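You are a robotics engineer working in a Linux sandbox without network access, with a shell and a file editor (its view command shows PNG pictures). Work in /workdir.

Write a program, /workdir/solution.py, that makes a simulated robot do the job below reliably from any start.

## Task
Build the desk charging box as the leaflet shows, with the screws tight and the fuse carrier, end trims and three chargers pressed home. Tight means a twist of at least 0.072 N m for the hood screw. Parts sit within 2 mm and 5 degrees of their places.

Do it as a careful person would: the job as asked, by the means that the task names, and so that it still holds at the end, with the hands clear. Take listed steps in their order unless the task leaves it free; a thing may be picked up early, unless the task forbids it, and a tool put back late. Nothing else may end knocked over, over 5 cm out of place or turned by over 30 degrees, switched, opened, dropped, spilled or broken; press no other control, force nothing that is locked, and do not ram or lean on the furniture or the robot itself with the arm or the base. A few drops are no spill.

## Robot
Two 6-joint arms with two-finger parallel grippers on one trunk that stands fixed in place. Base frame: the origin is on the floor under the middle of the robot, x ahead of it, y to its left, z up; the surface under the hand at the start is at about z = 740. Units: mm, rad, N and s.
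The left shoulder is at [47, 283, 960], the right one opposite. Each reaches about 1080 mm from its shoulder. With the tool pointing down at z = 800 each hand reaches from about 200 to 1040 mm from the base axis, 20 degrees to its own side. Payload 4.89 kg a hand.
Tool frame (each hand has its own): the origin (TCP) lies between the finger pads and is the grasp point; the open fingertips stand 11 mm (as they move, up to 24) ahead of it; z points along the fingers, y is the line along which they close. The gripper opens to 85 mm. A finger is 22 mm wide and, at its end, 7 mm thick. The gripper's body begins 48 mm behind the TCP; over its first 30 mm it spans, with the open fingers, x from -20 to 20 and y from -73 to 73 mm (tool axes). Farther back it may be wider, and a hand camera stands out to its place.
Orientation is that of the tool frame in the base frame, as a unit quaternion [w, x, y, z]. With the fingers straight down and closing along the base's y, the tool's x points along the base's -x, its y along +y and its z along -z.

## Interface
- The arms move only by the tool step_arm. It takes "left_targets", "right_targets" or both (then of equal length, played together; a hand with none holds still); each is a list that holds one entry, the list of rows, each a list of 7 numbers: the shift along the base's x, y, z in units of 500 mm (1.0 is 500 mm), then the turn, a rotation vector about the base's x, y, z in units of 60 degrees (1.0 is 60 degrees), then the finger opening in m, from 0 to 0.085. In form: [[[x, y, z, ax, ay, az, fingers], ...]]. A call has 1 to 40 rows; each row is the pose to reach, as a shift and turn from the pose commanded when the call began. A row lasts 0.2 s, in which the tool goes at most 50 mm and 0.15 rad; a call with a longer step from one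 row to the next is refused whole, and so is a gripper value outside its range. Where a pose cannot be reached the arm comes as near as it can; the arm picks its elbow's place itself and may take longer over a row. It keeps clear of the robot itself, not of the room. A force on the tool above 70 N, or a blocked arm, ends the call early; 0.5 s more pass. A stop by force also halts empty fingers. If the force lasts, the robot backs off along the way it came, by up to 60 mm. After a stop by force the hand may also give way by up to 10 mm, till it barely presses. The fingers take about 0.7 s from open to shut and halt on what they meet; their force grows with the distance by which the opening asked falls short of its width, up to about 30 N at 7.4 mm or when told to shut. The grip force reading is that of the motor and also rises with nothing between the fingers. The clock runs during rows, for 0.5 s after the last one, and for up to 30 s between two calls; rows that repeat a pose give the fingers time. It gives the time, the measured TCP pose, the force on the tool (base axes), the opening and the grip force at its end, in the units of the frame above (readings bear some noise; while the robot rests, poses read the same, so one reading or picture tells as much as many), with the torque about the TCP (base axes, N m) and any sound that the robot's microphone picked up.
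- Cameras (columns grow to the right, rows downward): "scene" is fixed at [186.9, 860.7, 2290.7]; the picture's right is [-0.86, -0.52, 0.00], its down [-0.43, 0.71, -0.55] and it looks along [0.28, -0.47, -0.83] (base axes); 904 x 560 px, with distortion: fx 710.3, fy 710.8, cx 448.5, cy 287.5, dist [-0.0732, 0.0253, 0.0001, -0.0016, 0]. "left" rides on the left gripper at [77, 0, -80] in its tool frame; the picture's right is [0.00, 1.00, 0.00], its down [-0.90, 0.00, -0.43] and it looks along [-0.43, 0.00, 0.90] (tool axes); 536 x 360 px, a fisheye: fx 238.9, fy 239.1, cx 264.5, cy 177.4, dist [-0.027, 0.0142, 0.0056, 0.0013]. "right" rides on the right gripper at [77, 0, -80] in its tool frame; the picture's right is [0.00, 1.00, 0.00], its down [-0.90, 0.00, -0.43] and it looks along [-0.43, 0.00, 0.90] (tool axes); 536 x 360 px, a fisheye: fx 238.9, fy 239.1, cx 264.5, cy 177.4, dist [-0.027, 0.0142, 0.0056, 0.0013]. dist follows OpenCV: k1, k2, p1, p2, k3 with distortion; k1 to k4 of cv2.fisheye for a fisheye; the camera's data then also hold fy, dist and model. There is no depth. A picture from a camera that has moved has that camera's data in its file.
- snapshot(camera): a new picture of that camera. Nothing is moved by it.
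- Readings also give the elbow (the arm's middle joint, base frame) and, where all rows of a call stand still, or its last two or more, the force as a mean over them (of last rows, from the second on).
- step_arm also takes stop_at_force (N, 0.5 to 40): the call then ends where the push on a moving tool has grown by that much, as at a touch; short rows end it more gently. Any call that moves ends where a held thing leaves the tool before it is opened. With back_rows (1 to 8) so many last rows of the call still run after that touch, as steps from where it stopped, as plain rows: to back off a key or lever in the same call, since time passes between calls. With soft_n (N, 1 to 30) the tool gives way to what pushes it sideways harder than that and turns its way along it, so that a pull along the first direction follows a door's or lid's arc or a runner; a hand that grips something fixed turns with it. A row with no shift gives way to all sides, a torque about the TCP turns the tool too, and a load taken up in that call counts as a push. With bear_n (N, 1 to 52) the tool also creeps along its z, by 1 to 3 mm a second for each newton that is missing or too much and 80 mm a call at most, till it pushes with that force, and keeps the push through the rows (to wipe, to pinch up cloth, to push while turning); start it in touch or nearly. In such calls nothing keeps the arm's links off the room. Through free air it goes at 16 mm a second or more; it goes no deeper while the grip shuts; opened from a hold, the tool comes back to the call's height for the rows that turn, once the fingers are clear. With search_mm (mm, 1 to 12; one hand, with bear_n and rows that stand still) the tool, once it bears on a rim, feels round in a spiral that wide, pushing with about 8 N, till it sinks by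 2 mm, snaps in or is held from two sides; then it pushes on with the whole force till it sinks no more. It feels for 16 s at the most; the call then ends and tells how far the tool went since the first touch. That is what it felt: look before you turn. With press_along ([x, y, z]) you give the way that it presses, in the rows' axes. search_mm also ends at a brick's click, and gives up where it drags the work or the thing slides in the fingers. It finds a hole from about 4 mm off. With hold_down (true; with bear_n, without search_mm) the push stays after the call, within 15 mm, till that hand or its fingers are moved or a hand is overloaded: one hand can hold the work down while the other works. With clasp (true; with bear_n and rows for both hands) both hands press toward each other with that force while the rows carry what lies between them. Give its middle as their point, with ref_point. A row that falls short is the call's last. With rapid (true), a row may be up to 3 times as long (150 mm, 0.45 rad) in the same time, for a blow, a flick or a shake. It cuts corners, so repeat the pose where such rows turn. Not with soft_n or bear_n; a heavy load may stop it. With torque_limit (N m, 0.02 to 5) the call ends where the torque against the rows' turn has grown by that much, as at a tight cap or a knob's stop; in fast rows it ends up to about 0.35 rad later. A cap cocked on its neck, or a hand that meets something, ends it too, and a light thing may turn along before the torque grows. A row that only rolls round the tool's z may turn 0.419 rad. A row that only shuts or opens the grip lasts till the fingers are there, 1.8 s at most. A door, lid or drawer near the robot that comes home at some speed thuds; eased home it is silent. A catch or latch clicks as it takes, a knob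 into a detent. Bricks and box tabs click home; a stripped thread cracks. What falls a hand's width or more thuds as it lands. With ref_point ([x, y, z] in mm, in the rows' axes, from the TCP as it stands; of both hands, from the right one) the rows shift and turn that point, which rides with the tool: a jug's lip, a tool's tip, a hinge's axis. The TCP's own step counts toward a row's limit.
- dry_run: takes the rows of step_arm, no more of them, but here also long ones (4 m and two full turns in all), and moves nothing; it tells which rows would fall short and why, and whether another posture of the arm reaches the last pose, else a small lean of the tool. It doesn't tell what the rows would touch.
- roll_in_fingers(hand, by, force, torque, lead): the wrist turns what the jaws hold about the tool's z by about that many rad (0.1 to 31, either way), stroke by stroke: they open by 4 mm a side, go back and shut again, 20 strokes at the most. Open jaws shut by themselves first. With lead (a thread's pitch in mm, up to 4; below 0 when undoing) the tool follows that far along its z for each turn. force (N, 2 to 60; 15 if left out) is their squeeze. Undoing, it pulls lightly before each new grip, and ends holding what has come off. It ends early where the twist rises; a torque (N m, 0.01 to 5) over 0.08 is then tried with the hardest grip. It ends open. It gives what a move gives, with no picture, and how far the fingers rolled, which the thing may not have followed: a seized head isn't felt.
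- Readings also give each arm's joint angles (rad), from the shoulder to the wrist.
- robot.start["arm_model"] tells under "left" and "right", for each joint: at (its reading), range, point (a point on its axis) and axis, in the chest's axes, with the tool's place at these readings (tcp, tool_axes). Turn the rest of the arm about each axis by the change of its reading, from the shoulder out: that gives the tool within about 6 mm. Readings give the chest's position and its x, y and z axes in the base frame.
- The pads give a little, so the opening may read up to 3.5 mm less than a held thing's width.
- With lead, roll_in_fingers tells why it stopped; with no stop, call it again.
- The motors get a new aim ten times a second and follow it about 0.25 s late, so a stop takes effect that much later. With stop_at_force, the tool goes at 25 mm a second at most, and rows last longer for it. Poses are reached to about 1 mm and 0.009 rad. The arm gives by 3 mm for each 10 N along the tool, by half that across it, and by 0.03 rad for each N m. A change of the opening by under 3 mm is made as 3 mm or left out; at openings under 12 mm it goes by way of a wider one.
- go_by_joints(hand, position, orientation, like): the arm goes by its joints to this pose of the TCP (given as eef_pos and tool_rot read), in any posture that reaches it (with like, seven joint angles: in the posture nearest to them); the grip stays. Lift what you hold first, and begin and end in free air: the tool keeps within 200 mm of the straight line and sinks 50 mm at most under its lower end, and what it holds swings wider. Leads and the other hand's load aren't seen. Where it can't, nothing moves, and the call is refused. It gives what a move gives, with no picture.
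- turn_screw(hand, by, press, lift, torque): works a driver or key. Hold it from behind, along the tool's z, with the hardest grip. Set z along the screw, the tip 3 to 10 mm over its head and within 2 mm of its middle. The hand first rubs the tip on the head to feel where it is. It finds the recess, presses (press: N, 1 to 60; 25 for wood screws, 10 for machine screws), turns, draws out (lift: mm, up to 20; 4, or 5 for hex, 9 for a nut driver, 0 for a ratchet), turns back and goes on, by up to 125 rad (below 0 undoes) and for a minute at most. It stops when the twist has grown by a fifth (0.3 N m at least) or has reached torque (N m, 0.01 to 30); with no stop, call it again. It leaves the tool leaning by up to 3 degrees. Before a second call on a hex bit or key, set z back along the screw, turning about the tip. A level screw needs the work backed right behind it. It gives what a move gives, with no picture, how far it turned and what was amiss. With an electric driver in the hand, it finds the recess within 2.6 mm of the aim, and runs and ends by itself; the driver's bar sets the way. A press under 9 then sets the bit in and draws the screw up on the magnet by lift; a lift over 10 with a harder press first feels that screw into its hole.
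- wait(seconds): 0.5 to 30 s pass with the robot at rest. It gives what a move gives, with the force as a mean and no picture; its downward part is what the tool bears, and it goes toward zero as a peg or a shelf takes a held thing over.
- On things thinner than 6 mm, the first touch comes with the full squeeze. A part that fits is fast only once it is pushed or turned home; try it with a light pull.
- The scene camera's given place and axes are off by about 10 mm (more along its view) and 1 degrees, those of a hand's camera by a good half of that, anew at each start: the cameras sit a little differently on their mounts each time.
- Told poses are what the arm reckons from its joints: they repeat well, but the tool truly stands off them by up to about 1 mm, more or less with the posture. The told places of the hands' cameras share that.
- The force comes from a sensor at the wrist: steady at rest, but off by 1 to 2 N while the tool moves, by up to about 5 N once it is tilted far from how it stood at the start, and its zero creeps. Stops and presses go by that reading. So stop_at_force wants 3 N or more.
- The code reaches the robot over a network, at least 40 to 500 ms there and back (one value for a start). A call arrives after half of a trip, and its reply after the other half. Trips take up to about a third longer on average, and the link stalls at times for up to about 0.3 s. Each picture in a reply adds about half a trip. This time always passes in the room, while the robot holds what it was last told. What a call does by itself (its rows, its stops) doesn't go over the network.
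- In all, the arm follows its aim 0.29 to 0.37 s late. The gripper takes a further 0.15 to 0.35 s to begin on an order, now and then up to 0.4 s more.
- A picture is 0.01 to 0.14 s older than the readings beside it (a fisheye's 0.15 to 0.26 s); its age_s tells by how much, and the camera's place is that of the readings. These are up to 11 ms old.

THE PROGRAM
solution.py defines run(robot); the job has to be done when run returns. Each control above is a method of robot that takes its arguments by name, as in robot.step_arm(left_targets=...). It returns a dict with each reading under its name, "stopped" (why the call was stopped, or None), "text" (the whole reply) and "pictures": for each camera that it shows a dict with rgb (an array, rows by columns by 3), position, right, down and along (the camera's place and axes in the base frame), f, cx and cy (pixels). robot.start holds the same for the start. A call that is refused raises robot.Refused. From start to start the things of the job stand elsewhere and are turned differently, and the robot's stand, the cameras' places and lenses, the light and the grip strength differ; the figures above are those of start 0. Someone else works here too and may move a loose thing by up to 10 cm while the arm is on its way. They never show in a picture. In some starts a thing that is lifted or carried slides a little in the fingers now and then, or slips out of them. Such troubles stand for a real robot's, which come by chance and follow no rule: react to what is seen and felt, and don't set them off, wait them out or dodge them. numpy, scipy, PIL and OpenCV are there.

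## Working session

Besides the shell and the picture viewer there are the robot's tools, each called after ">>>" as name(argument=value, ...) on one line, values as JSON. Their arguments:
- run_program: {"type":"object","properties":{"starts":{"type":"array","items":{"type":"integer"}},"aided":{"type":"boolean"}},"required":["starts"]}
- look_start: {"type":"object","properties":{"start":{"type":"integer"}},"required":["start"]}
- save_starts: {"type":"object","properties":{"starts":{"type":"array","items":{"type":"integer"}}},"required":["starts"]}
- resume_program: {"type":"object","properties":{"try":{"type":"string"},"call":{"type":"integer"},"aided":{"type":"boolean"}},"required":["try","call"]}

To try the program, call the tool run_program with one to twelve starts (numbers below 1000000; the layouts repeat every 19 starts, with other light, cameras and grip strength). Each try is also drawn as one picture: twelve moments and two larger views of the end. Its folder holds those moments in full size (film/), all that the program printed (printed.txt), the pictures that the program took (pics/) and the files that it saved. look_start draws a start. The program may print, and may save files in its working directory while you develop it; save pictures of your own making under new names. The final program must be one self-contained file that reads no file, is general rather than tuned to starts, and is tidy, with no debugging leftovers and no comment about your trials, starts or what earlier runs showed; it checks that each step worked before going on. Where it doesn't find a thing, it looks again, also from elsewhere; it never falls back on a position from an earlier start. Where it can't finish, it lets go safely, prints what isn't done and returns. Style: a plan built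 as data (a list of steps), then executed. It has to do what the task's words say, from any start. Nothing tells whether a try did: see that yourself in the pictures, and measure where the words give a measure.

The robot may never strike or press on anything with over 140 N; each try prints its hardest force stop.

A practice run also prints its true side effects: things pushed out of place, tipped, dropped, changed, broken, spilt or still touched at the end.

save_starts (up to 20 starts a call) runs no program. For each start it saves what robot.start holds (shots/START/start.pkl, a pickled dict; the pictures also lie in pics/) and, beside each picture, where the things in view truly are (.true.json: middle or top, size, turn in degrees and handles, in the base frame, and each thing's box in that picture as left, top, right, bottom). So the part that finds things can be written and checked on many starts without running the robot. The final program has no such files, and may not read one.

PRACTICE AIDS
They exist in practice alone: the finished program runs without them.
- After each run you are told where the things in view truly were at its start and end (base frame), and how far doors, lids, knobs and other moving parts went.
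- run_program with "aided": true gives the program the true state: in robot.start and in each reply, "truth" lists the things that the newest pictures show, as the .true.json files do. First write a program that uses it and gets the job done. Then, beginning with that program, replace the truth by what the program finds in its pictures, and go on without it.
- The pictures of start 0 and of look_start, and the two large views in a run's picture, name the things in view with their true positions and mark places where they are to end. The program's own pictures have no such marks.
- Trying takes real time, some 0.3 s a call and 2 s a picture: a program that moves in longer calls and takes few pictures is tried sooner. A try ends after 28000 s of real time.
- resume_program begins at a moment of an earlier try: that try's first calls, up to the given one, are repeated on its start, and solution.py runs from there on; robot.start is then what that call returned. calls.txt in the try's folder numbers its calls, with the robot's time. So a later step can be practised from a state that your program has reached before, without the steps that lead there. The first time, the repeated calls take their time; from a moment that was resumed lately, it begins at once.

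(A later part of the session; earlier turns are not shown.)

```bash
cd /workdir; cat src/h_grasps.py src/i_cell.py
```

```text
# ---------------------------------------------------------------- grasps

# For each kind: the axis along which the fingers close, and the piece of the part that they may take.
MODULE_HOLDS = [(1, (-22.4, 22.4, -22.4, 22.4, 2, 36)), (0, (-22.4, 22.4, -22.4, 22.4, 20, 36))]
HOLDS = {
    "foot": [(1, (-60, 60, -34, 34, 0, 8))],
    "hood": [(1, (-30, 30, -29, 29, 0, 39))],
    "fuse block": [(axis, (-19, 19, -22.5, 22.5, 0, 26)) for axis in (1, 0, 2)],
    "fuse carrier": [(axis, (-6, 6, -13, 13, 0, 29)) for axis in (0, 1, 2)],
    "switch": MODULE_HOLDS, "socket": MODULE_HOLDS, "usb": MODULE_HOLDS,
    "trim": [(axis, (-11, 11, -28, 28, 0, 12)) for axis in (0, 1, 2)],
    "charger": [(axis, (-21.5, 21.5, -22, 22, 20, 48)) for axis in (1, 0)],
    "driver": [(axis, (-21, 21, -21, 21, 125, 225.7)) for axis in (0, 1)],
    **{colour + " bar": [(axis, (-45, 45, -2.5, 2.5, 0, 10 if colour == "green" else 18)) for axis in (1, 2)]
       for colour in LANES},
}


@dataclass(eq=False)
class Grasp:
    tool: np.ndarray    # the tool's pose in the part's frame
    width: float
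    cost: float
    grounded: bool = False  # the fingertips go down to the surface

    @property
    def slant(self):
        """Degrees between the fingers and the part's own downward direction."""
        return 180 - tilt(self.tool)


def make_grasps(kind):
    shape, grasps = SHAPES[kind], []
    for axis, span in HOLDS[kind]:
        box = Boxes.spanning([span])
        middle, half = box.centres[0], box.halves[0]
        width, across = 2 * half[axis], np.eye(3)[axis]
        face = grid(*[[0] if k == axis else np.linspace(-0.95, 0.95, 20) * half[k] for k in range(3)]).reshape(-1, 3)
        area = 4 * half.prod() / half[axis]
        body = Boxes.union([hand_boxes(width).only(np.arange(11) % 4 > 1), hand_boxes(width).only(np.arange(11) > 7)])
        for degrees in range(0, 360, 15):
            along = turn(across, degrees)[:3, :3] @ (X if axis == 2 else -Z)
            aside = np.cross(across, along)
            extent, breadth = abs(along) @ half, abs(aside) @ half
            offsets = (0,) if degrees % 45 else (0, -max(8, breadth - 11), max(8, breadth - 11))
            for depth, offset in itertools.product((4, 6, 9, 13, 18, 24, 32, 45), offsets):
                tip = depth - extent
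                under = (abs(face @ aside - offset) < 11) & (face @ along < tip) & (face @ along > tip - 37)
                touch = under.mean() * area
                if depth > 2 * extent + 3 or touch < min(80, 0.2 * area) or (depth > 32 and extent < 30):
                    continue
                centre = middle + along * (tip - finger_reach(width)) + aside * offset
                cost = 8 / np.sqrt(touch) + abs(offset) / 30 + 0.3 * (degrees % 90 > 0) + 0.2 * (axis != HOLDS[kind][0][0])
                for side in SIDES:
                    tool = pose(np.column_stack([side * aside, side * across, along]), centre)
                    if body.at(tool).clearance(shape.bulk, 5) > 1.5:
                        grasps.append(Grasp(tool, width, cost))
    return sorted(grasps, key=lambda grasp: grasp.cost)


@functools.cache
def grasps_of(kind):
    return make_grasps(kind)


HEAD, SHANK, SCREW_LENGTH, HEAD_HELD_FROM = 8.8, 4.1, 16.4, 11.8


def head_grasps():
    """From above a screw, with its head off the middle of the pads so that they keep clear of the hood's pin."""
    return [Grasp(turn(Z, roll) @ shift(3.5, 0, HEAD_HELD_FROM + finger_reach(HEAD)) @ flip @ DOWN, HEAD,
                  0.1 * (roll % 180 != 90) + 0.1 * (flip is HALF_TURN))
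            for roll in range(0, 360, 30) for flip in (np.eye(4), HALF_TURN)]


def screw_grasps(place):
    """Ways to take a screw that does not stand on its tip."""
    if tilt(place) > 155:
        return [Grasp(turn(Z, roll) @ shift(z=7 - finger_reach(SHANK)), SHANK, 0.0) for roll in range(0, 360, 30)]
    level = flat(*place[:3, 3], np.degrees(np.arctan2(place[1, 2], place[0, 2])))
    run, rise = np.sin(np.radians(tilt(place))), np.cos(np.radians(tilt(place)))
    lies_flat = abs(tilt(place) - LYING_TILT) < 8
    ways = [(shift(6 * run - 11, 0, -0.2 if lies_flat else 3 * rise - 2), SHANK, 0.0, lies_flat)]
    ways += [(shift(14 * run + along, 0, 14 * rise - 2.3), HEAD, 0.5, False) for along in (0, -8, 8)]
    if lies_flat:
        ways += [(shift(8.3, aside, -0.2) @ turn(Z, 90), SCREW_LENGTH, 1 + abs(aside) / 30, True) for aside in (0, -8.5, 8.5)]
    return [Grasp(inverse(place) @ level @ tips @ shift(z=finger_reach(width)) @ flip @ DOWN, width,
                  cost + 0.2 * (flip is not HALF_TURN), grounded)
            for tips, width, cost, grounded in ways for flip in (np.eye(4), HALF_TURN)]


def driver_grasps():
    """From behind, slanted so that the arm reaches farther and its camera sees the bit's tip."""
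    return [Grasp(shift(z=200.7) @ turn(Z, yaw) @ turn(Y, -slant) @ shift(z=finger_reach(42) - 18.75 + slant / 5) @ DOWN,
                  42.0, slant / 20) for slant in (20, 27) for yaw in range(0, 360, 90)]


def back(tool, distance):
    return tool @ shift(z=-distance)


def swept_hand(width, play, distance=45):
    """The room that a hand needs to come in opened by this much a side, and to close."""
    opening = min(OPEN, width + 2 * play)
    wide = hand_boxes(opening)
    wide = Boxes(wide.centres - (0, 0, distance / 2), wide.axes, wide.halves + (0, 0, distance / 2))
    return Boxes.union([wide, finger_boxes(width)])


# ---------------------------------------------------------------- the work place

CLEAR_HEIGHT = TABLE + 72   # above any loose part
TABLE_TOP = Boxes.spanning([(0, 2000, -1500, 1500, TABLE - 100, TABLE)])


@dataclass(eq=False)
class Thing:
    kind: str
    place: np.ndarray = field(default_factory=shift)
    seat: np.ndarray = None     # its pose on the foot, once it is fitted
    lost: bool = True
    doubtful: bool = True       # it wants a close look before it is taken
    fast: bool = False          # it is pressed home, or screwed tight

    @property
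    def shape(self):
        return SHAPES[self.kind]

    @property
    def centre(self):
        return carry(self.place, self.shape.middle)


class Cell:
    """Both arms, what is known of the things round them, and safe ways to move and to look."""

    def __init__(self, robot):
        self.robot = robot
        self.left, self.right = self.arms = Arm(robot, "left"), Arm(robot, "right")
        self.things = [Thing(kind) for kind in SHAPES for _ in range(COUNTS.get(kind, 1))]
        self.table = None           # a frame, and the ranges of x and y that the table's top covers in it
        self.troubles = 0           # how often the present step has failed
        self.rng = np.random.default_rng(0)
        self.room = TABLE_TOP

    def other(self, arm):
        return self.right if arm is self.left else self.left

    def holder(self, thing):
        return next((arm for arm in self.arms if arm.held is thing), None)

    def all(self, kind):
        return [thing for thing in self.things if thing.kind == kind]

    def one(self, kind):
        return self.all(kind)[0]

    def lying(self, *without):
        return [thing for thing in self.things if thing not in (*without, self.left.held, self.right.held)
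                and not thing.lost and not (thing.seat is not None and self.one("foot").lost)]

    def obstacles(self, *without):
        return Boxes.union([self.room, *[t.shape.bulk.at(t.place) for t in self.lying(*without)]])

    def screens(self, *without):
        """What may hide a thing from a camera."""
        return Boxes.union([t.shape.boxes.at(t.place) for t in self.lying(*without)])

    def posture_fits(self, arm, tool, obstacles, margin=6.0):
        joints = arm.solve(tool)
        return joints is not None and arm.links(joints).clearance(obstacles, margin + 1) > margin

    # ---- moving

    def home(self, arm):
        return shift(400, 420 if arm is self.left else -320, 1090) @ DOWN

    def raised(self, arm, tool, height):
        """The pose at this height, drawn in toward the shoulder as far as reach demands."""
        lifted = moved(tool, Z * max(0.0, height - tool[2, 3]))
        inward = unit((arm.base - tool[:3, 3]) * (1, 1, 0))
        for distance in range(0, 200, 20):
            joints = arm.solve(moved(lifted, distance * inward))
            if joints is not None:
                return joints
        return None

    def routes(self, arm, goal):
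        yield []
        home = arm.solve(self.home(arm))
        for through_home, height in itertools.product((False, True), (850, 890, 940, 1000, 1070, 1140)):
            first, last = self.raised(arm, arm.tool, height), self.raised(arm, goal, height)
            if through_home:
                yield [first, home, last]
            else:
                yield from ([first], [last], [first, last])
        for distance, inward, height in itertools.product((0, 50), (0, 100, 200), (900, 1020, 1120)):
            first, last = (self.raised(arm, moved(back(tool, distance), -inward * X), height) for tool in (arm.tool, goal))
            yield [arm.solve(back(arm.tool, distance)), first, last, arm.solve(back(goal, distance))]

    def route(self, arm, goal, margin):
        """Rows of a way to the goal that keeps clear of everything, or None."""
        start, end = arm.solve(arm.tool), arm.solve(goal)
        start = arm.joints if start is None else start
        if end is None:
            return None
        obstacles = Boxes.union([self.obstacles(), self.other(arm).body()])
        hand = Boxes.union([hand_boxes(arm.opening), arm.load()])
        if arm.held is None:
            hand = Boxes.union([hand, finger_boxes(arm.asked)])

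        def room(joints):
            return Boxes.union([hand.at(arm.forward(joints)), arm.links(joints)]).clearance(obstacles, margin)

        ends = [(arm.forward(joints), room(joints) - 1.5, hand.at(arm.forward(joints)).bottom() - 8) for joints in (start, end)]

        def is_clear(joints):
            tool = arm.forward(joints)
            floor = min(CLEAR_HEIGHT, *[low + 0.6 * np.hypot(*(tool - at)[:2, 3]) for at, _, low in ends])
            return (hand.at(tool).bottom() >= floor
                    and room(joints) >= min(margin, *[free + 0.12 * sum(gap(tool, at)) for at, free, _ in ends]))

        for vias in self.routes(arm, goal):
            if any(via is None for via in vias):
                continue
            stops = [start, *vias, end]
            legs = [arm.sweep(a, b) for a, b in zip(stops, stops[1:])]
            rows = [start, *itertools.chain(*legs)]
            if all(is_clear(a + (b - a) * share) for share in (1, 0.33, 0.67) for a, b in zip(rows, rows[1:])):
                return [arm.forward(joints) for leg in legs for joints in (*leg, leg[-1])]
        return None

    def park(self, arm):
        if gap(arm.tool, self.home(arm))[0] > 20:
            self.go(arm, self.home(arm), alone=False)

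    def go(self, arm, goal, alone=True):
        if alone:
            self.park(self.other(arm))
        for _ in range(3):
            rows = self.route(arm, goal, 20.0) or self.route(arm, goal, 7.0)
            if rows is None:
                raise NoWay(f"no clear way for the {arm.name} arm")
            stopped = arm.send([*arm.line(arm.tool, rows[0])[:-1], *rows])
            if stopped and "force" in stopped:
                raise Trouble(f"the {arm.name} arm met something on its way")
            if gap(arm.tool, goal)[0] < 4 and gap(arm.tool, goal)[1] < 2:
                return
        raise Trouble(f"the {arm.name} arm does not get to its goal")

    # ---- looking

    def picture(self, arm):
        picture = self.robot.snapshot(camera=arm.name)["pictures"][arm.name]
        axes = Rotation.from_matrix(np.column_stack([picture[key] for key in ("right", "down", "along")])).as_matrix()
        tool = pose(axes @ MOUNT[:3, :3].T, arm.tool[:3, 3])
        other = self.other(arm)
        screens = Boxes.union([gripper_boxes(arm.opening).grown(0.7).at(tool),
                               hand_boxes(other.opening).grown(1.5).at(other.tool), other.links(other.joints)])
        view = View(picture, tool, arm.mount, arm.white, screens)
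        view.arm, view.picture = arm, picture
        return view

    def outlooks(self, arm, point, distance, avoid=()):
        """Tool poses that show a point well from about this distance, the handiest first."""
        obstacles = Boxes.union([self.obstacles(), self.other(arm).body().grown(10)])
        screens = Boxes.union([self.room, self.screens(), self.other(arm).body()])
        screens = screens.only(screens.distances(point)[0] > 12)
        hand = Boxes.union([hand_boxes(max(arm.opening, arm.asked)), arm.load()])
        sight = arm.mount[:3, :3] @ unit((0, -0.16, 1))
        ring = point + 22 * np.array([X, Y, -X, -Y, 0 * Z])
        floor = CLEAR_HEIGHT if any(thing.lost and thing.kind != "screw" for thing in self.things) else TABLE
        trials = []
        for yaw, pitch, stretch in itertools.product(range(0, 360, 30), (0, 15, -15, -30), (1, 1.3)):
            tool = turn(Z, yaw) @ turn(Y, pitch) @ DOWN
            eye = point - tool[:3, :3] @ sight * distance * stretch
            tool[:3, 3] = eye - tool[:3, :3] @ arm.mount[:3, 3]
            joints = arm.solve(tool)
            if joints is None:
                continue
            apart = min([np.degrees(np.arccos(np.clip(unit(eye - point) @ unit(seen - point), -1, 1))) for seen in avoid] + [45])
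            effort = abs(joints - arm.joints) @ (0.6, 0.3, 0.2, 0.3, 0.3, 0.25)
            cost = effort + (45 - apart) / 14 + 3 * (stretch - 1) + abs(pitch + 8) / 60 + 3 * screens.hide(eye, ring).mean()
            trials.append((cost + min(self.troubles, 2) * self.rng.random(), tool, joints))
        for _, tool, joints in sorted(trials, key=lambda trial: trial[0]):
            if Boxes.union([hand.at(tool), arm.links(joints)]).clearance(obstacles, 15) > 12 and hand.at(tool).bottom() > floor:
                yield tool

    def watchers(self, point):
        """The hands in the order in which they are asked to look at a point: free ones first, then the nearer."""
        return sorted(self.arms, key=lambda arm: 1000 * (arm.held is not None) + np.linalg.norm(point - arm.base)
                      - 60 * (gap(arm.tool, self.home(arm))[0] > 20))

    def look(self, point, distance=155.0, avoid=(), arm=None, alone=True):
        for arm in [arm] if arm else self.watchers(point):
            if arm.held is None:
                arm.asked = OPEN
            if alone:
                self.park(self.other(arm))
            for tool in itertools.islice(self.outlooks(arm, np.asarray(point, float), distance, avoid), 6):
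                if self.route(arm, tool, 7.0):
                    self.go(arm, tool, alone)
                    view = self.picture(arm)
                    view.screens = Boxes.union([view.screens, arm.load().at(view.tool)])
                    return view
        raise NoWay("there is no place to look from")

    def look_round(self, point, count=2, distance=155.0, arm=None):
        views = []
        while len(views) < count:
            views.append(self.look(point, distance, [view.eye for view in views], arm))
            arm = views[-1].arm
        return views
```

```bash
cd /workdir; cat src/m_fitter.py src/n_screwer.py src/p_plan.py
```

```text
# ---------------------------------------------------------------- putting parts in their places

class Fitter(Hands):
    """Sets parts on the foot and presses them home."""

    def seated(self, step):
        """The part that sits in this step's seat, or None."""
        return next((thing for thing in self.fitted() if thing.kind == step.kind and np.allclose(thing.seat[:2, 3], step.seat[:2])), None)

    def choose(self, kind):
        """The loose part of this kind that is best taken next: one in a hand, one that lies on the box, or the freest."""
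        def order(thing):
            if self.holder(thing):
                return -2000.0
            bulk = thing.shape.bulk.at(thing.place)
            if bulk.clearance(self.box_shape().bulk.at(self.one("foot").place)) < 10:
                return -1000.0
            askew = min(tilt(thing.place), 20)
            return askew + min([pick.cost for pick in self.picks(thing)], default=100) + 30 * self.troubles * self.rng.random()

        loose = [thing for thing in self.all(kind) if thing.seat is None]
        return min(loose, key=order) if len(loose) > 1 else loose[0]

    def seat_place(self, seat, mate, views, carried):
        """Where a seat is, going by the whole box and then by the part that takes the new one."""
        self.see_box(views, carried)
        if mate is None:
            return self.one("foot").place @ seat
        others = Boxes.union([self.screens(mate), carried])
        place = refine(mate.shape, mate.place, views, others, (1, 1, 0.1, 0.001, 0.001, 0.01), reaches=(2, 1.5))
        log("  mate", rel(mate.place, place))
        return place @ inverse(mate.seat) @ seat

    def look_past(self, arm):
        """A picture from the hand that holds a thing, and what that thing hides in it."""
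        view = self.picture(arm)
        self.check_hold(arm, view)
        return [view], arm.held.shape.boxes.at(view.tool @ inverse(arm.grip)).grown(0.5)

    def second_opinion(self, arm):
        """Has the other hand look at how the held part sits in the fingers, and at the box under it."""
        thing, other = arm.held, self.other(arm)
        thing.place = arm.tool @ inverse(arm.grip)
        ends = [carry(thing.place, thing.shape.middle + side * 0.8 * thing.shape.high[0] * X) for side in SIDES]
        end, views = min(ends, key=lambda point: np.linalg.norm(point - other.base)), []
        with contextlib.suppress(NoWay):
            for _ in range(2):
                views.append(self.look(end, 190, [view.eye for view in views], other, alone=False))
        if views:
            before = self.one("foot").place
            self.measure_box(views, thing.shape.boxes.at(thing.place))
            bias = before @ inverse(self.one("foot").place)
            moves = displacements(arm.tool, steps(12, 1.5), [0], steps(9, 1.5), Y, steps(6, 2))
            score, place = hunt(thing.shape, inverse(bias) @ thing.place, views, self.screens(), moves, IN_FINGERS, arm.tool)
            self.place_box(before)
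            log("  second opinion %.2f" % score, rel(thing.place, bias @ place))
            if score > trusted(thing.kind):
                arm.grip = inverse(bias @ place) @ arm.tool
        self.go(other, self.home(other), alone=False)

    def aim(self, arm, seat, mate, height):
        """Brings the held part to this height over its seat. Gives the tool's pose for the seat."""
        for attempt in range(4):
            target = self.seat_place(seat, mate, *self.look_past(arm))
            if self.present_hold(arm, target) is None and not self.roomy(arm, target):
                raise Trouble(f"the {arm.held.kind} has slid too far in the fingers")
            over = moved(target @ arm.grip, height * Z)
            distance = gap(arm.tool, over)[0]
            if distance > 8:
                arm.slide(moved(over, (arm.tool[2, 3] - over[2, 3]) * Z), pace=15)
            arm.settle(over)
            if attempt and distance < 1.5:
                break
        return target @ arm.grip

    def roomy(self, arm, target):
        tool = target @ arm.grip
        return arm.solve(tool) is not None and hand_boxes(arm.width + 3).at(tool).clearance(self.obstacles()) > -0.5

    def jiggle(self, arm, radius):
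        """Under a light push, moves the held part round in small circles so that it can drop into its seat."""
        angles = np.linspace(0, 4 * np.pi, 17)
        arm.bear(5, [moved(arm.tool, radius * min(1, a / 3) * np.array([np.cos(a), np.sin(a), 0])) for a in angles] + [arm.tool] * 2)

    def lower(self, arm, goal, entered):
        """Lowers the held part until it rests. Gives how far it stands above its seat."""
        arm.feel(moved(goal, -4 * Z))
        log("  touch", (arm.tool - goal)[:3, 3].round(1))
        arm.bear(8)
        log("  bear", (arm.tool - goal)[:3, 3].round(1), arm.force)
        for radius in (1.0, 2.0):
            if arm.tool[2, 3] - goal[2, 3] > entered:
                self.jiggle(arm, radius)
                log("  jiggled", (arm.tool - goal)[:3, 3].round(1), arm.force)
        return arm.tool[2, 3] - goal[2, 3]

    def fit(self, step):
        """Takes a part and sets it in its seat; a push fit is pushed in as far as the grip allows."""
        foot, thing, seat = self.one("foot"), self.choose(step.kind), shift(*step.seat)
        self.locate(foot)
        mate = min((t for t in self.fitted() if t.kind == step.mate), key=lambda t: abs(t.seat[0, 3] - seat[0, 3]), default=None)
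        ways = [(grasp, foot.place @ seat @ twin) for grasp in grasps_of(thing.kind) if grasp.slant < 31
                for twin in thing.shape.twins]
        before = foot.place
        hold = self.fetch(thing, self.holds(thing, ways))
        arm, turned = hold.arm, inverse(before) @ hold.target
        hover = max(step.depth + 22, self.box_shape().high[2] + 10 - seat[2, 3])
        self.go(arm, moved(foot.place @ turned @ arm.grip, hover * Z))
        entered = step.depth - 2 if step.push_fit else 1.5
        for attempt in range(3):
            goal = self.aim(arm, turned, mate, step.depth + 3)
            height = self.lower(arm, goal, entered)
            if height < entered or (attempt == 2 and height < 5):
                break
            arm.slide(moved(goal, hover * Z), pace=10)
            if attempt == 2:
                raise Trouble(f"the {thing.kind} does not go into its seat")
            self.second_opinion(arm)
        for force in (16, 24) if step.push_fit else ():
            arm.bear(force)
            log("  bear", force, (arm.tool - goal)[:3, 3].round(1), arm.force)
        felt_right = abs(arm.tool[2, 3] - goal[2, 3]) < 1.3
        self.let_go(arm, hold.play)
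        proud = step.depth - 2 if step.push_fit else 0.0
        if not any(self.sits(thing, seat, proud, felt_right) for _ in range(2)):
            raise Trouble(f"the {thing.kind} does not sit in its seat")
        thing.seat, thing.doubtful, thing.fast = seat, False, felt_right and not step.push_fit
        self.place_box(foot.place)

    def sits(self, thing, seat, proud, felt_right):
        """Looks whether a part that was let go sits in its seat, or at most this much above it."""
        foot, shape = self.one("foot"), thing.shape
        thing.place = foot.place @ seat
        views = self.close_views(thing)
        self.measure_box(views, shape.boxes.at(thing.place))
        meant, others = foot.place @ seat, self.screens(thing)
        moves = displacements(meant, steps(3, 1.5), steps(3, 1.5), np.arange(0, proud + 8, 1.5),
                              Y, np.degrees(steps(3, 1.5) / shape.radius))
        score, thing.place = hunt(shape, meant, views, others, moves, (2, 2, 3, 0.02, 0.03, 0.03), meant)
        off = carry(inverse(meant) @ thing.place, shape.boxes.corners()) - shape.boxes.corners()
        astray = abs(off[..., :2]).max() > 3 or off[..., 2].max() > proud + 3
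        log("SEAT", thing.kind, "%.2f at seat %.2f" % (score, support(shape, meant, views, others)), rel(meant, thing.place))
        if astray and score > (1.8 if felt_right else 1.25) * support(shape, meant, views, others):
            return False
        return score > 0.7 * trusted(thing.kind)

    def press(self, step):
        """Presses on a part's top with the shut fingers until the top stands where it belongs."""
        thing, foot = self.seated(step), self.one("foot")
        self.free_hands()
        self.locate(foot)
        top = thing.seat @ shift(z=thing.shape.high[2])
        ways = [Grasp(turn(Z, yaw) @ shift(z=finger_reach(0)) @ DOWN, 0.0, 0.0) for yaw in range(0, 360, 90)]
        holds = cheapest(self.hold_with(arm, way, moved(foot.place @ top, 2 * Z), self.obstacles(thing)) for arm in self.arms for way in ways)
        if not holds:
            raise Trouble(f"no hand gets at the {thing.kind} to press it")
        hold = min(holds, key=lambda hold: hold.cost + gap(hold.arm.tool, hold.target)[0] / 500)
        arm, arm.asked = hold.arm, 0.0
        self.go(arm, moved(foot.place @ top @ hold.grasp.tool, (step.depth + 15) * Z))
        self.see_box([self.picture(arm)])
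        tool = foot.place @ top @ hold.grasp.tool
        arm.slide(moved(tool, (step.depth + 2) * Z), pace=10)
        for force in (38, 50) if step.push_fit else (12,):
            arm.feel(moved(tool, -4 * Z), pace=3)
            log("  press touch", (arm.tool - tool)[:3, 3].round(1))
            arm.bear(force, [arm.tool] * 15)
            log("  pressed", (arm.tool - tool)[:3, 3].round(1), arm.force)
            arm.slide(moved(tool, max(5, arm.tool[2, 3] - tool[2, 3] + 4) * Z), pace=5)
            touched = arm.feel(moved(tool, -4 * Z), pace=1.5)
            height = arm.tool[2, 3] - tool[2, 3]
            log("PRESSED", thing.kind, touched, "%.1f" % height)
            thing.fast = touched and height < 1.0
            if thing.fast:
                break
        self.back_out(arm, 40)
        if not thing.fast:
            thing.seat, thing.doubtful = None, True
            raise Trouble(f"the {thing.kind} does not go home")


# ---------------------------------------------------------------- screws and driver

HOOD_TOP = FLOOR + 39
SCREW_STARTED, SCREW_HOME = 6.0, 12.0   # depths of a screw's tip under the hood's top
BIT_TIP, STAND_TOP = 5.5, 70.0
TIGHT = 0.072


class Screwer(Fitter):
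    """Starts the screws with the fingers and tightens them with the driver."""

    driver_home = None  # the driver's pose in its stand

    def find_hole(self, hole, radius, views, others):
        spot = dark_spot(hole, radius, views, others)
        log("  hole", None if spot is None else (spot - hole[:3, 3]).round(1))
        return hole if spot is None else pose(hole[:3, :3], spot)

    def stir(self, arm, radius):
        """Under a light push, moves the held screw round in small circles and rolls it to and fro."""
        axis, angles = arm.tool @ inverse(arm.grip), np.linspace(0, 4 * np.pi, 17)
        circles = [moved(about(axis, turn(Z, 20 * np.sin(a / 2))) @ arm.tool, radius * np.array([np.cos(a), np.sin(a), 0]))
                   for a in angles]
        arm.bear(4, [*circles, arm.tool, arm.tool])

    def start_screw(self, step):
        """Stands a screw in its hole, far enough in for it to stay upright."""
        foot, screw, mouth = self.one("foot"), self.choose("screw"), shift(*step.seat[:2], HOOD_TOP)
        self.locate(foot)
        started, side, before = mouth @ shift(z=-7), np.sign(step.seat[1]), foot.place
        ways = [(grasp, foot.place @ started @ turn(Z, 90 * side - np.degrees(np.arctan2(*grasp.tool[1::-1, 3]))))
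                for grasp in head_grasps()]
        hold = self.fetch(screw, self.holds(screw, ways))
        arm, attitude = hold.arm, pose((inverse(before) @ hold.target)[:3, :3])

        def tool_for(point):
            return moved(foot.place @ attitude, point - foot.place[:3, 3]) @ arm.grip

        self.go(arm, tool_for(carry(foot.place @ mouth, 14 * Z)))
        views, carried = self.look_past(arm)
        self.see_box(views, carried)
        hole = self.find_hole(foot.place @ mouth, 2.8, views, carried)
        beside = carry(hole, (0, 7.5 * side, 0))
        arm.slide(tool_for(beside + 5 * Z), pace=10)
        if not arm.feel(tool_for(beside - 4 * Z), pace=1):
            raise Trouble("the screw's tip does not find the hood")
        log("  probe", (arm.tool - tool_for(beside))[:3, 3].round(1))
        arm.grip = shift(z=(arm.tool - tool_for(beside))[2, 3]) @ arm.grip
        for _ in range(4):
            arm.send([*arm.line(arm.tool, moved(arm.tool, 8 * Z), 4), tool_for(carry(hole, 9 * Z))])
            hole = self.find_hole(hole, 2.8, *self.look_past(arm))
            goal = tool_for(hole[:3, 3])
            arm.settle(moved(goal, 2 * Z), within=0.5)
            arm.feel(moved(goal, -11 * Z), pace=1)
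            log("  touch", (arm.tool - goal)[:3, 3].round(1))
            for radius in (1.2, 1.8):
                if goal[2, 3] - arm.tool[2, 3] < SCREW_STARTED:
                    self.stir(arm, radius)
                    log("  stirred", (arm.tool - goal)[:3, 3].round(1), arm.force)
            if goal[2, 3] - arm.tool[2, 3] > SCREW_STARTED:
                self.let_go(arm, 3.0)
                screw.place = foot.place @ started
                self.see_screw(screw, self.close_views(screw, arm), Boxes())
                screw.seat, screw.doubtful = started, False
                return
        raise Trouble("the screw does not go into its hole")

    def see_screw(self, screw, views, carried):
        """Where the head of a screw that should stand in its hole is."""
        seen = glints(carry(screw.place, 13 * Z), 11, views, Boxes.union([carried, self.screens(screw)]))
        score, found = fit_screw(screw.place, seen, (3, 3, 0.01, 1e-3, 1e-3, 1e-3))
        log("HEAD %.2f" % score, rel(screw.place, found))
        if score < 0.6 or gap(screw.place, found)[0] > 3.5:
            screw.seat, screw.doubtful = None, True
            raise Trouble("the screw does not stand in its hole")
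        return found[:2, 3]

    # ---- the driver

    def driving(self, arm, grip, screw):
        """The handiest pose of the driver with its tip on the hood's top at this screw, or None."""
        obstacles, trials = self.obstacles(self.one("driver")), []
        for yaw in range(0, 360, 15):
            place = flat(*screw.place[:2, 3], TABLE + HOOD_TOP - BIT_TIP, yaw)
            tools = place @ grip, moved(place @ grip, 40 * Z)
            if (all(self.posture_fits(arm, tool, obstacles, 15) for tool in tools)
                    and hand_boxes(OPEN).at(tools[0]).clearance(obstacles) > 15):
                joints = arm.solve(tools[1])
                trials.append((abs(joints[2] - 1.5) + abs(joints[4] - np.pi / 2) + 0.3 * abs(joints[5]), place))
        return min(trials, key=lambda trial: trial[0])[1] if trials else None

    def take_driver(self, screw):
        """Takes the driver with a hold that reaches this screw, and as many of the others as can be."""
        driver = self.one("driver")
        self.locate(self.one("stand"))
        self.locate(driver)
        if self.driver_home is None:
            self.driver_home = turn(Z, heading(inverse(self.one("stand").place) @ driver.place))
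        holds = [Pick(arm, grasp, 7.0, grasp.cost + sum(3 * (self.driving(arm, grasp.tool, other) is None) for other in self.all("screw")))
                 for arm in self.arms for grasp in driver_grasps() if self.driving(arm, grasp.tool, screw) is not None]
        return self.fetch(driver, cheapest(holds)).arm

    def tighten(self, step):
        """Runs a started screw home. The driver starts when it is pushed and clicks when the screw is tight."""
        screw, arm = self.seated(step), self.holder(self.one("driver"))
        self.locate(self.one("foot"))
        if arm is None or self.driving(arm, arm.grip, screw) is None:
            self.free_hands()
            arm = self.take_driver(screw)
        place = self.driving(arm, arm.grip, screw)
        if place is None:
            raise Trouble("the driver does not reach the screw")
        self.go(arm, moved(place, 38 * Z) @ arm.grip)
        views, carried = self.look_past(arm)
        self.see_box(views, carried)
        place[:2, 3] = self.see_screw(screw, views, carried)
        arm.slide(moved(place, 14 * Z) @ arm.grip, pace=8)
        self.check_hold(arm)
        arm.settle(moved(place, 14 * Z) @ arm.grip)
        goal, idle = place @ arm.grip, arm.torque[2]
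        arm.feel(moved(goal, -2 * Z), pace=1)
        log("  touch", (arm.tool - goal)[:3, 3].round(1))
        for _ in range(6):
            arm.bear(14)
            log("  drive", (arm.tool - goal)[:3, 3].round(1), arm.force, arm.torque[2] - idle)
            if "click" in arm.text:
                break
        tight = arm.torque[2] - idle > TIGHT and arm.tool[2, 3] - goal[2, 3] < 2.5
        screw.seat = shift(*step.seat[:2], np.clip(step.seat[2] + arm.tool[2, 3] - goal[2, 3], step.seat[2], screw.seat[2, 3]))
        self.draw_out(arm, idle)
        self.place_box(self.one("foot").place)
        if not tight:
            raise Trouble("the screw did not come tight")
        screw.seat, screw.fast = shift(*step.seat), True

    def draw_out(self, arm, idle):
        """Takes the push and then the twist off the bit, so that it leaves the screw without lifting the box."""
        arm.slide(moved(arm.tool, 0.3 * Z))
        log("  eased", arm.force, arm.torque[2] - idle)
        for _ in range(8):
            if arm.torque[2] - idle < 0.04:
                break
            arm.send([about(arm.tool @ inverse(arm.grip), turn(Z, 0.7)) @ arm.tool] * 2)
            log("  untwist", arm.force, arm.torque[2] - idle)
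        arm.slide(moved(arm.tool, 6 * Z), pace=1)
        log("  out", arm.force, arm.torque[2] - idle)
        arm.slide(moved(arm.tool, 20 * Z), pace=10)

    def free_hands(self):
        if self.holder(self.one("driver")):
            self.stow_driver()
        super().free_hands()

    def stow_driver(self, _step=None):
        """Stands the driver in its stand as it stood."""
        driver, stand = self.one("driver"), self.one("stand")
        self.locate(stand)
        arm, depth = self.holder(driver), STAND_TOP - BIT_TIP
        self.go(arm, moved(stand.place @ self.driver_home, (depth + 12) * Z) @ arm.grip)
        views, carried = self.look_past(arm)
        score, place = hunt(stand.shape, stand.place, views, Boxes.union([self.screens(stand), carried]), nudges(stand.place, 9), ON_TABLE)
        log("  stand %.2f" % score, rel(stand.place, place))
        if score < 0.6 * trusted("stand"):
            stand.doubtful = True
            raise Trouble("the stand does not show where it was")
        stand.place = place
        hole = self.find_hole(stand.place @ shift(z=STAND_TOP), 4.0, views, carried)
        goal = hole @ shift(z=-STAND_TOP) @ self.driver_home @ arm.grip
        arm.settle(moved(goal, (depth + 4) * Z))
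        arm.feel(moved(goal, -4 * Z), pace=3)
        log("  touch", (arm.tool - goal)[:3, 3].round(1), arm.force)
        if arm.tool[2, 3] - goal[2, 3] > 6:
            arm.slide(moved(goal, (depth + 12) * Z), pace=10)
            raise Trouble("the driver does not go into its stand")
        self.let_go(arm, 7.0)
        self.locate(driver)


# ---------------------------------------------------------------- the plan

@dataclass(frozen=True)
class Step:
    action: str
    kind: str = ""
    seat: tuple = None      # the part's place in the foot's frame
    depth: float = 0.0      # how far the part goes in on its way to the seat
    mate: str = ""          # the part that takes it, if that is not the foot
    push_fit: bool = False

    def __str__(self):
        return " ".join([self.action.replace("_", " "), self.kind]).strip()


def pushed_home(kind, seat, depth, mate):
    return [Step(action, kind, seat, depth, mate, True) for action in ("fit", "press")]


SCREW_SEATS = [(x, 15 * side, HOOD_TOP - SCREW_HOME) for x in POSTS for side in SIDES]
PLAN = [
    Step("survey"),
    *[Step(action, colour + " bar", (34, lane, FLOOR), 7) for colour, lane in LANES.items() for action in ("fit", "press")],
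    Step("fit", "fuse block", (FUSE_BAY, 0, FLOOR), 7),
    *pushed_home("fuse carrier", (FUSE_BAY, 0, 21.7), 12.3, "fuse block"),
    *[Step("fit", kind, (x, 0, FLOOR), 20) for kind, x in zip(("switch", "socket", "socket", "socket", "usb"), BAYS)],
    Step("fit", "hood", (9.3, 0, FLOOR), 45),
    *[Step("start_screw", "screw", seat) for seat in SCREW_SEATS],
    *[Step("tighten", "screw", seat) for seat in SCREW_SEATS],
    Step("stow_driver"),
    *[step for x in POSTS for step in pushed_home("trim", (x, 0, HOOD_TOP), 7, "hood")],
    *[step for x in BAYS[1:4] for step in pushed_home("charger", (x, 0, 29), 20, "socket")],
]
TRIES = 7


class Builder(Screwer):
    """Works through the plan, always at the first step that is not done."""

    def is_done(self, step):
        if step.action == "survey":
            return self.surveyed
        if step.action == "stow_driver":
            return self.holder(self.one("driver")) is None
        thing = self.seated(step)
        return thing is not None and (thing.fast or step.action in ("fit", "start_screw"))

    def recover(self):
        """Gets the hands out of the work, and finds what has gone astray."""
        reply = self.robot.wait(seconds=0.5)
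        for arm in self.arms:
            arm.read(reply)
            if arm.held is not None and not arm.holds(arm.width):
                arm.lose()
            low = Boxes.union([hand_boxes(arm.opening), arm.load()]).at(arm.tool).bottom()
            if low < CLEAR_HEIGHT + 10:
                self.lift(arm, CLEAR_HEIGHT + 20 - low)
        for thing in self.lying() + [thing for thing in self.things if thing.lost] if self.surveyed else ():
            if thing.lost or (thing.doubtful and thing.kind in PARTS and thing.seat is None and thing.shape.radius < 50):
                self.locate(thing)

    def build(self, plan):
        """Gives the steps that could not be done."""
        failures, shaken = collections.Counter(), False
        while left := [step for step in plan if not self.is_done(step)]:
            step = left[0]
            self.troubles = failures[step]
            if self.troubles == TRIES:
                break
            try:
                log("STEP", step, step.seat, self.troubles)
                if shaken:
                    self.recover()
                shaken = False
                getattr(self, step.action)(step)
                log_done(self, step)
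            except (Trouble, self.robot.Refused) as trouble:
                print(f"{step}: {trouble}")
                log("TROUBLE", step, trouble)
                failures[step], shaken = failures[step] + 1, True
        return left

    def finish(self):
        """Lets go of whatever is still held and takes the hands out of the way."""
        for action in (self.free_hands, self.free_hands, *[functools.partial(self.park, arm) for arm in self.arms]):
            with contextlib.suppress(Trouble, self.robot.Refused):
                action()


def run(robot):
    builder = Builder(robot)
    left = builder.build(PLAN)
    builder.finish()
    print("Not done: " + ", ".join(map(str, left)) if left else "The charging box is built.")
```

```bash
cd /workdir; cat src/j_eyes.py src/j_finder.py
```

```text
# ---------------------------------------------------------------- measuring things

ON_TABLE = (5, 5, 0.1, 0.0005, 0.0005, 0.05)


def trusted(kind):
    """The support from which a thing counts as seen."""
    return 0.7 if kind == "screw" else 0.4


@functools.cache
def assembly(members):
    return Shape.joined([(SHAPES[kind], offset) for kind, offset in members])


def best_way_round(shape, place, views, others, slack, count):
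    """Support and pose of the best of so many ways to turn a shape on its spot."""
    pivot = shift(*carry(place, shape.middle * (0, 0, 1)))
    ways = [refine(shape, about(pivot, turn(Z, 360 * k / count)) @ place, views, others, slack) for k in range(count)]
    return max(((support(shape, way, views, others), way) for way in ways), key=lambda pair: pair[0])


def at_rest(shape, score, place, views, others):
    """Lays a shape that is nearly level quite flat, if the views show it about as well that way."""
    up = place[:3, abs(place[2, :3]).argmax()]
    up = up * np.sign(up[2])
    if up[2] < np.cos(0.14):
        return score, place
    level = about(shift(*carry(place, shape.middle)), pose(Rotation.from_rotvec(np.cross(up, Z)).as_matrix())) @ place
    sinks = [ground - shape.bulk.at(level).bottom() for ground in (TABLE, BOARD)]
    trials = [(moved(level, sink * Z), LYING) for sink in sinks if abs(sink) < 1.6] + [(level, (5, 5, 5, 1e-4, 1e-4, 0.5))]
    for trial, slack in trials:
        trial = refine(shape, trial, views, others, slack, reaches=(3, 2, 1.5))
        if support(shape, trial, views, others) > 0.92 * score:
            return support(shape, trial, views, others), trial
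    return score, place


def if_better(shape, score, place, views, others):
    """Lets a long shape rise and lean, if the views show it clearly better that way."""
    pivot = place @ shift(*shape.middle)
    moves = displacements(pivot, [0], steps(6, 2), steps(6, 2), Y, np.degrees(steps(9, 3) / shape.radius))
    free = at_rest(shape, *hunt(shape, place, views, others, moves, (5, 5, 5, 0.05, 0.05, 0.05)), views, others)
    return free if free[0] > 1.2 * score else (score, place)


def nudges(place, reach, step=1.5, degrees=2):
    return displacements(shift(*place[:3, 3]), steps(reach, step), steps(reach, step), [0], Z, steps(degrees, 2))


class Eyes(Cell):
    """Measures things from close by."""

    def fitted(self):
        return [thing for thing in self.things if thing.seat is not None]

    def box_shape(self):
        members = [(thing.kind, tuple(thing.seat[:3, 3])) for thing in self.fitted() if thing.kind != "screw"]
        return assembly((("foot", (0, 0, 0)), *members))

    def place_box(self, place):
        self.one("foot").place = place
        for thing in self.fitted():
            thing.place = place @ thing.seat

    def measure_box(self, views, others=None):
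        """Fits the foot and all that is on it to the views. Tells whether they show it about where it was."""
        foot = self.one("foot")
        along = np.clip(carry(inverse(foot.place), np.mean([view.tool[:3, 3] for view in views], axis=0))[0], -140, 140)
        others = Boxes.union([others or Boxes(), self.screens(foot, *self.fitted())])
        score, place = hunt(self.box_shape(), foot.place, views, others, nudges(foot.place @ shift(along), 9), ON_TABLE)
        log("  box %.2f" % score, rel(foot.place, place))
        if score > trusted("foot"):
            self.place_box(place)
        return score > trusted("foot")

    def see_box(self, views, others=None):
        if not self.measure_box(views, others):
            self.one("foot").doubtful = True
            raise Trouble("the box does not show where it was")

    def adjust(self, thing, views, others, slack, reach=6.0):
        """Support and pose of a thing that lies within a few mm of where it is thought to be."""
        if thing.kind == "screw":
            return fit_screw(thing.place, glints(thing.centre, 14, views, others), slack, blurs=(2, 1.2, 0.5, 0.1))
        moves = displacements(shift(*thing.centre), *[steps(min(reach, 2 * free), 1.5) for free in slack[:3]])
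        return hunt(thing.shape, thing.place, views, others, moves, slack, loyalty=1.25)

    def recognise(self, kind, point, views, others):
        """Support and pose of a small part near a point, in whatever attitude."""
        if kind == "screw":
            return search_screw(point, views, others)
        found = search(SHAPES[kind], point, views, others)
        centre = carry(found[1], SHAPES[kind].middle)
        if np.linalg.norm(centre - point) > 7:
            found = max(found, search(SHAPES[kind], centre, views, others), key=lambda pair: pair[0])
        return at_rest(SHAPES[kind], *found, views, others)

    def close_views(self, thing, arm=None):
        if thing.shape.radius < 80:
            return self.look_round(thing.centre, 2, 125 if thing.kind == "screw" else 115 + 1.1 * thing.shape.radius, arm)
        if thing.kind == "driver":
            return self.look_round(carry(thing.place, 130 * Z), 2, 230, arm)
        ends = [carry(thing.place, thing.shape.middle + side * 0.5 * thing.shape.high[0] * X) for side in SIDES]
        views, nearest = [], arm or self.watchers(thing.centre)[0]
        avoid = [Z + slope * thing.place[:3, 0] for slope in np.linspace(-1.2, 1.2, 9)]
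        for end in sorted(ends, key=lambda end: np.linalg.norm(end - nearest.tool[:3, 3])):
            views.append(self.look(end, 190, end + np.array(avoid), arm))
            avoid.append(views[-1].eye - end)
        return views

    def examine(self, thing):
        """Finds out exactly how a thing lies. Tells whether it is still there."""
        views, others, shape = self.close_views(thing), self.screens(thing), thing.shape
        if thing.kind == "foot":
            thing.doubtful = not self.measure_box(views)
            return not thing.doubtful
        if thing.kind == "screw":
            score, place = self.recognise("screw", thing.centre, views, others)
        elif shape.radius < 50:
            kept = hunt(shape, thing.place, views, others, nudges(shift(*thing.centre), 9), FREE)
            score, place = max(self.recognise(thing.kind, thing.centre, views, others), at_rest(shape, *kept, views, others),
                               key=lambda pair: pair[0])
        else:
            place = hunt(shape, thing.place, views, others, nudges(shift(*thing.centre), 9), LYING)[1]
            score, place = best_way_round(shape, place, views, others, LYING, 2 // len(shape.twins))
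            if score < 0.5:
                score, place = if_better(shape, score, place, views, others)
        log("examine", thing.kind, "%.2f" % score, desc(place))
        if score > trusted(thing.kind):
            thing.place, thing.doubtful = place, False
        return score > trusted(thing.kind)

    def confirm(self, thing, view):
        """Checks from the hand that is about to take a thing that it is still there."""
        others, slack = self.screens(thing), (2, 2, 0.5, 0.01, 0.01, 0.05)
        if thing.kind.endswith("bar"):
            place = refine(thing.shape, thing.place, [view], others, (0.05, 2, 0.05, 1e-3, 1e-3, 0.02), thing.place, (3, 2, 1.5))
            score = support(thing.shape, place, [view], others)
        else:
            score, place = self.adjust(thing, [view], others, slack)
        log("  confirm %.2f" % score, rel(thing.place, place))
        if score < trusted(thing.kind) * 0.85 ** (1 + self.troubles):
            thing.doubtful = True
            raise Trouble(f"the {thing.kind} does not show where it was")
        thing.place = place


# ---------------------------------------------------------------- searching the table

# The small parts in the order of the search: their colour, their size, and the heights of their tops.
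FAMILIES = ((("fuse block",), "orange", 40, (766, 778)), (("usb",), "blue", 40, (778, 790)),
            (("switch", "trim"), "black", 36, (752, 764, 788)), (("fuse carrier",), "red", 20, (752, 764)),
            (("socket", "charger"), "white", 45, (780, 795)), (("screw",), "brass", 10, (745, 756, 766)))
LARGE = (*BOARDS, "stand", "foot", "hood", "green bar", "brown bar", "blue bar")
FORKS = TABLE + 22
TABLE_DEPTH, TABLE_WIDTH = 800, 1300

# Where furniture and tall things may stand as long as the table has not been seen.
UNSEEN = Boxes.spanning([(500, 2000, -900, 900, TABLE, 966), (890, 2000, -900, 900, TABLE, 1100), (0, 2000, -900, -565, 0, 2000)])


def rests(kind):
    """The ways in which a large thing may rest, the usual one first."""
    if kind not in PARTS:
        return [shift(z=TABLE)]
    rolls, grounds = ((0, 90, -90, 180), (BOARD, TABLE)) if kind == "hood" else ((0, 90), (FORKS, BOARD, TABLE))
    return [shift(z=ground - SHAPES[kind].bulk.at(turn(X, roll)).bottom()) @ turn(X, roll) for roll in rolls for ground in grounds]


class Finder(Eyes):
    """Surveys the table and finds things again that have gone astray."""

    surveyed = False

    def sweep(self, stagger=0):
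        """Wide pictures of the whole table from high above."""
        views = []
        for arm, outer, inner in ((self.right, -400, -130), (self.left, 470, 170)):
            for x, y, pitch in ((630, outer, 0), (780, outer, -15), (780, inner, -15), (630, inner, 0)) * (arm.held is None):
                arm.asked = OPEN
                with contextlib.suppress(NoWay):
                    self.go(arm, shift(x - stagger, y + arm.sign * stagger, 1010) @ turn(Y, pitch) @ DOWN)
                    views.append(self.picture(arm))
        return views

    def look_over(self, points, distance):
        views = []
        for point in points:
            with contextlib.suppress(NoWay):
                views.append(self.look(point, distance))
        return views

    def calibrate(self, views):
        """Finds how each camera sits on its hand and how it shows grey. Gives the views put right."""
        for arm in self.arms:
            pictures = [view.picture for view in views if view.arm is arm]
            arm.mount = find_mount(pictures or [self.robot.start["pictures"][arm.name]])
            arm.white = table_grey([view for view in views if view.arm is arm] or views)
        return [View(view.picture, view.tool, view.arm.mount, view.arm.white, view.screens) for view in views]

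    def survey(self, _step=None):
        """Finds the furniture and every part."""
        self.room = Boxes.union([TABLE_TOP, UNSEEN])
        for thing in self.things:
            thing.lost = True
        views = self.calibrate(self.sweep(self.rng.choice((40, 70)) * (self.troubles > 0)))
        chart = Chart(views, shift(), (380, 1150), (-700, 720))
        for kind in LARGE:
            self.find_large(self.one(kind), chart)
        self.find_driver(views)
        if any(self.one(kind).lost for kind in (*BOARDS, "stand", "driver")):
            raise Trouble("the boards and the driver's stand do not all show")
        self.find_room(views)
        tray = self.one("tray").place
        views += self.look_over(carry(tray, [(-60, -70, 12), (-60, 70, 12), (50, 70, 12), (50, -70, 12)]), 215)
        self.find(self.things, views)
        self.surveyed = True

    def find_driver(self, views):
        driver, stand = self.one("driver"), self.one("stand")
        score, driver.place = best_way_round(driver.shape, stand.place, views, self.screens(driver), (5, 5, 2, 0.02, 0.02, 0.5), 8)
        log("driver %.2f" % score, desc(driver.place))
        driver.lost = score < trusted("driver")

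    def find_room(self, views):
        """Finds the leaflet behind the bars, and the walls by the dark creases at their feet."""
        leaflet, board = self.one("leaflet"), self.one("bar board").place
        board = board @ (HALF_TURN if board[0, 0] < 0 else shift())
        foot = board @ shift(SHAPES["bar board"].high[0])
        score, leaflet.place = hunt(leaflet.shape, foot @ turn(Y, LEAFLET_LEAN), views, self.screens(),
                                    nudges(foot, 48, 4, 4), (10, 10, 0.01, 1e-4, 1e-4, 0.1))
        log("leaflet %.2f" % score, desc(leaflet.place))
        if score < trusted("leaflet"):
            raise Trouble("the leaflet does not show")
        leaflet.lost = False
        frame = flat(*leaflet.place[:2, 3], 0, heading(leaflet.place))
        tray = carry(inverse(frame), self.one("tray").centre)[1]
        walls = []
        for axis, xs, ys in ((0, (100, 400), (-600, 600)), (1, (-450, 100), (tray - 500, tray - 170))):
            chart = Chart(views, frame, xs, ys)
            chart.cover(self.obstacles().grown(8).only(np.arange(len(self.obstacles())) >= len(self.room)))
            walls.append(chart.crease(axis))
        log("walls", walls)
        behind, right = walls[0] or 130, walls[1] or tray - 230
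        self.room = Boxes.union([TABLE_TOP, Boxes.spanning([(behind, 600, -1500, 1500, 0, 2000),
                                                            (-1500, 600, right - 300, right, 0, 2000)]).at(frame)])
        self.table = frame, (behind - TABLE_DEPTH + 20, behind - 30), (right + 50, right + TABLE_WIDTH - 25)

    def find_large(self, thing, chart):
        shape = self.box_shape() if thing.kind == "foot" else thing.shape
        others, allowed = self.screens(thing, *self.fitted() * (thing.kind == "foot")), 1.0
        wooden = [other.shape.bulk.at(other.place) for other in self.lying(thing) if other.kind in BOARDS]
        if wooden and "wood" in shape.colours:
            allowed = (Boxes.union(wooden).distances(chart.plane + (TABLE + 5) * Z).min(1) > 20).reshape(chart.plane.shape[:2])
        chart.cover(Boxes())
        best = 0.0, None
        for rest in rests(thing.kind):
            place = chart.scan(shape, rest, allowed)[1]
            place = hunt(shape, place, chart.views, others, nudges(place, 15, 2.5, 2 + 4 * (shape.radius < 90)), LYING)[1]
            ways = 4 if thing.kind == "tray" else 2 // len(shape.twins)
            best = max(best, best_way_round(shape, place, chart.views, others, LYING, ways), key=lambda pair: pair[0])
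            log("large", thing.kind, "%.2f" % best[0], desc(best[1]))
            if best[0] > trusted(thing.kind):
                break
        if best[0] > 0.15:
            thing.place, thing.lost, thing.doubtful = best[1], False, True
            self.place_box(self.one("foot").place)

    def ground(self, point):
        """The height of what a thing would rest on at this point."""
        heights = np.arange(TABLE - 1, TABLE + 90, 2.0)
        inside = self.obstacles().distances(point * (1, 1, 0) + heights[:, None] * Z).min(1) < 0
        return heights[inside].max() + 1

    def find_small(self, wanted, chart, colour, size, heights, anywhere):
        """Looks closely at the likeliest spots of the chart until these parts, all of one colour, are found."""
        tried = []
        while any(thing.lost for thing in wanted) and len(tried) < len(wanted) + 3:
            known = [t for t in self.lying() if t.kind not in BOARDS and (not anywhere or {colour, "grey"} & {*t.shape.colours})]
            known = [t for t in known if not (anywhere and t.kind == "hood" and colour not in ("white", "black"))]
            chart.cover(Boxes.union([t.shape.bulk.at(t.place).grown(4) for t in known]))
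            point = chart.blob(colour, size, (*heights, *(np.add(heights, 40) if anywhere else ())), tried)
            if point is None:
                return
            tried.append(point)
            kinds = sorted({thing.kind for thing in wanted if thing.lost})
            points = [point + (self.ground(point) + min(SHAPES[kind].high - SHAPES[kind].low) / 2) * Z for kind in kinds]
            with contextlib.suppress(NoWay):
                views = self.look_round(points[0], 2, 125 if colour == "brass" else 155)
                found = [(*self.recognise(kind, point, views, self.screens()), kind) for kind, point in zip(kinds, points)]
                score, place, kind = max(found, key=lambda item: item[0])
                log("small", *["%s %.2f" % (k, s) for s, _, k in found], desc(place))
                centre = carry(place, SHAPES[kind].middle)
                if score > trusted(kind) and all(np.linalg.norm(t.centre - centre) > size / 2 for t in self.lying() if t.kind in (*kinds, *[w.kind for w in wanted])):
                    thing = next(thing for thing in wanted if thing.lost and thing.kind == kind)
                    thing.place, thing.lost, thing.doubtful = place, False, False

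    def charts(self, views):
        """Ever more thorough looks at the table, beginning with the given views."""
        frame, xs, ys = self.table
        yield Chart(views, *self.table, 2.5), False
        yield Chart(views, *self.table, 2.5), True
        yield Chart(self.sweep(55), *self.table, 2.5), False
        rows = [grid(np.linspace(xs[0] + 130, xs[1] - 110, 4)[::way], [y], [TABLE]) for y, way in zip(np.linspace(ys[0] + 80, ys[1] - 80, 7), SIDES * 4)]
        views = self.look_over(carry(frame, np.reshape(rows, (-1, 3))), 250)
        yield Chart(views, *self.table, 2.5), False
        yield Chart(views, *self.table, 2.5), True

    def find(self, wanted, views):
        for chart, anywhere in self.charts(views):
            for thing in wanted:
                if thing.lost and thing.kind in LARGE and not anywhere:
                    self.find_large(thing, chart)
            for kinds, colour, size, heights in FAMILIES:
                self.find_small([thing for thing in wanted if thing.kind in kinds], chart, colour, size, heights, anywhere)
            missing = [thing.kind for thing in wanted if thing.lost]
            if not missing:
                return
        raise Trouble("not found: " + ", ".join(missing))

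    def locate(self, thing):
        """Makes sure of where a thing is, and searches for it if it has gone astray."""
        if thing.lost or (thing.doubtful and not self.examine(thing)):
            thing.lost = True
            log("searching", thing.kind)
            near = np.array([*thing.centre[:2], TABLE + 20])
            self.find([thing], self.look_round(near, 3, 260))
            if thing.doubtful and not self.examine(thing):
                thing.lost = True
                raise Trouble(f"the {thing.kind} does not show clearly")
```

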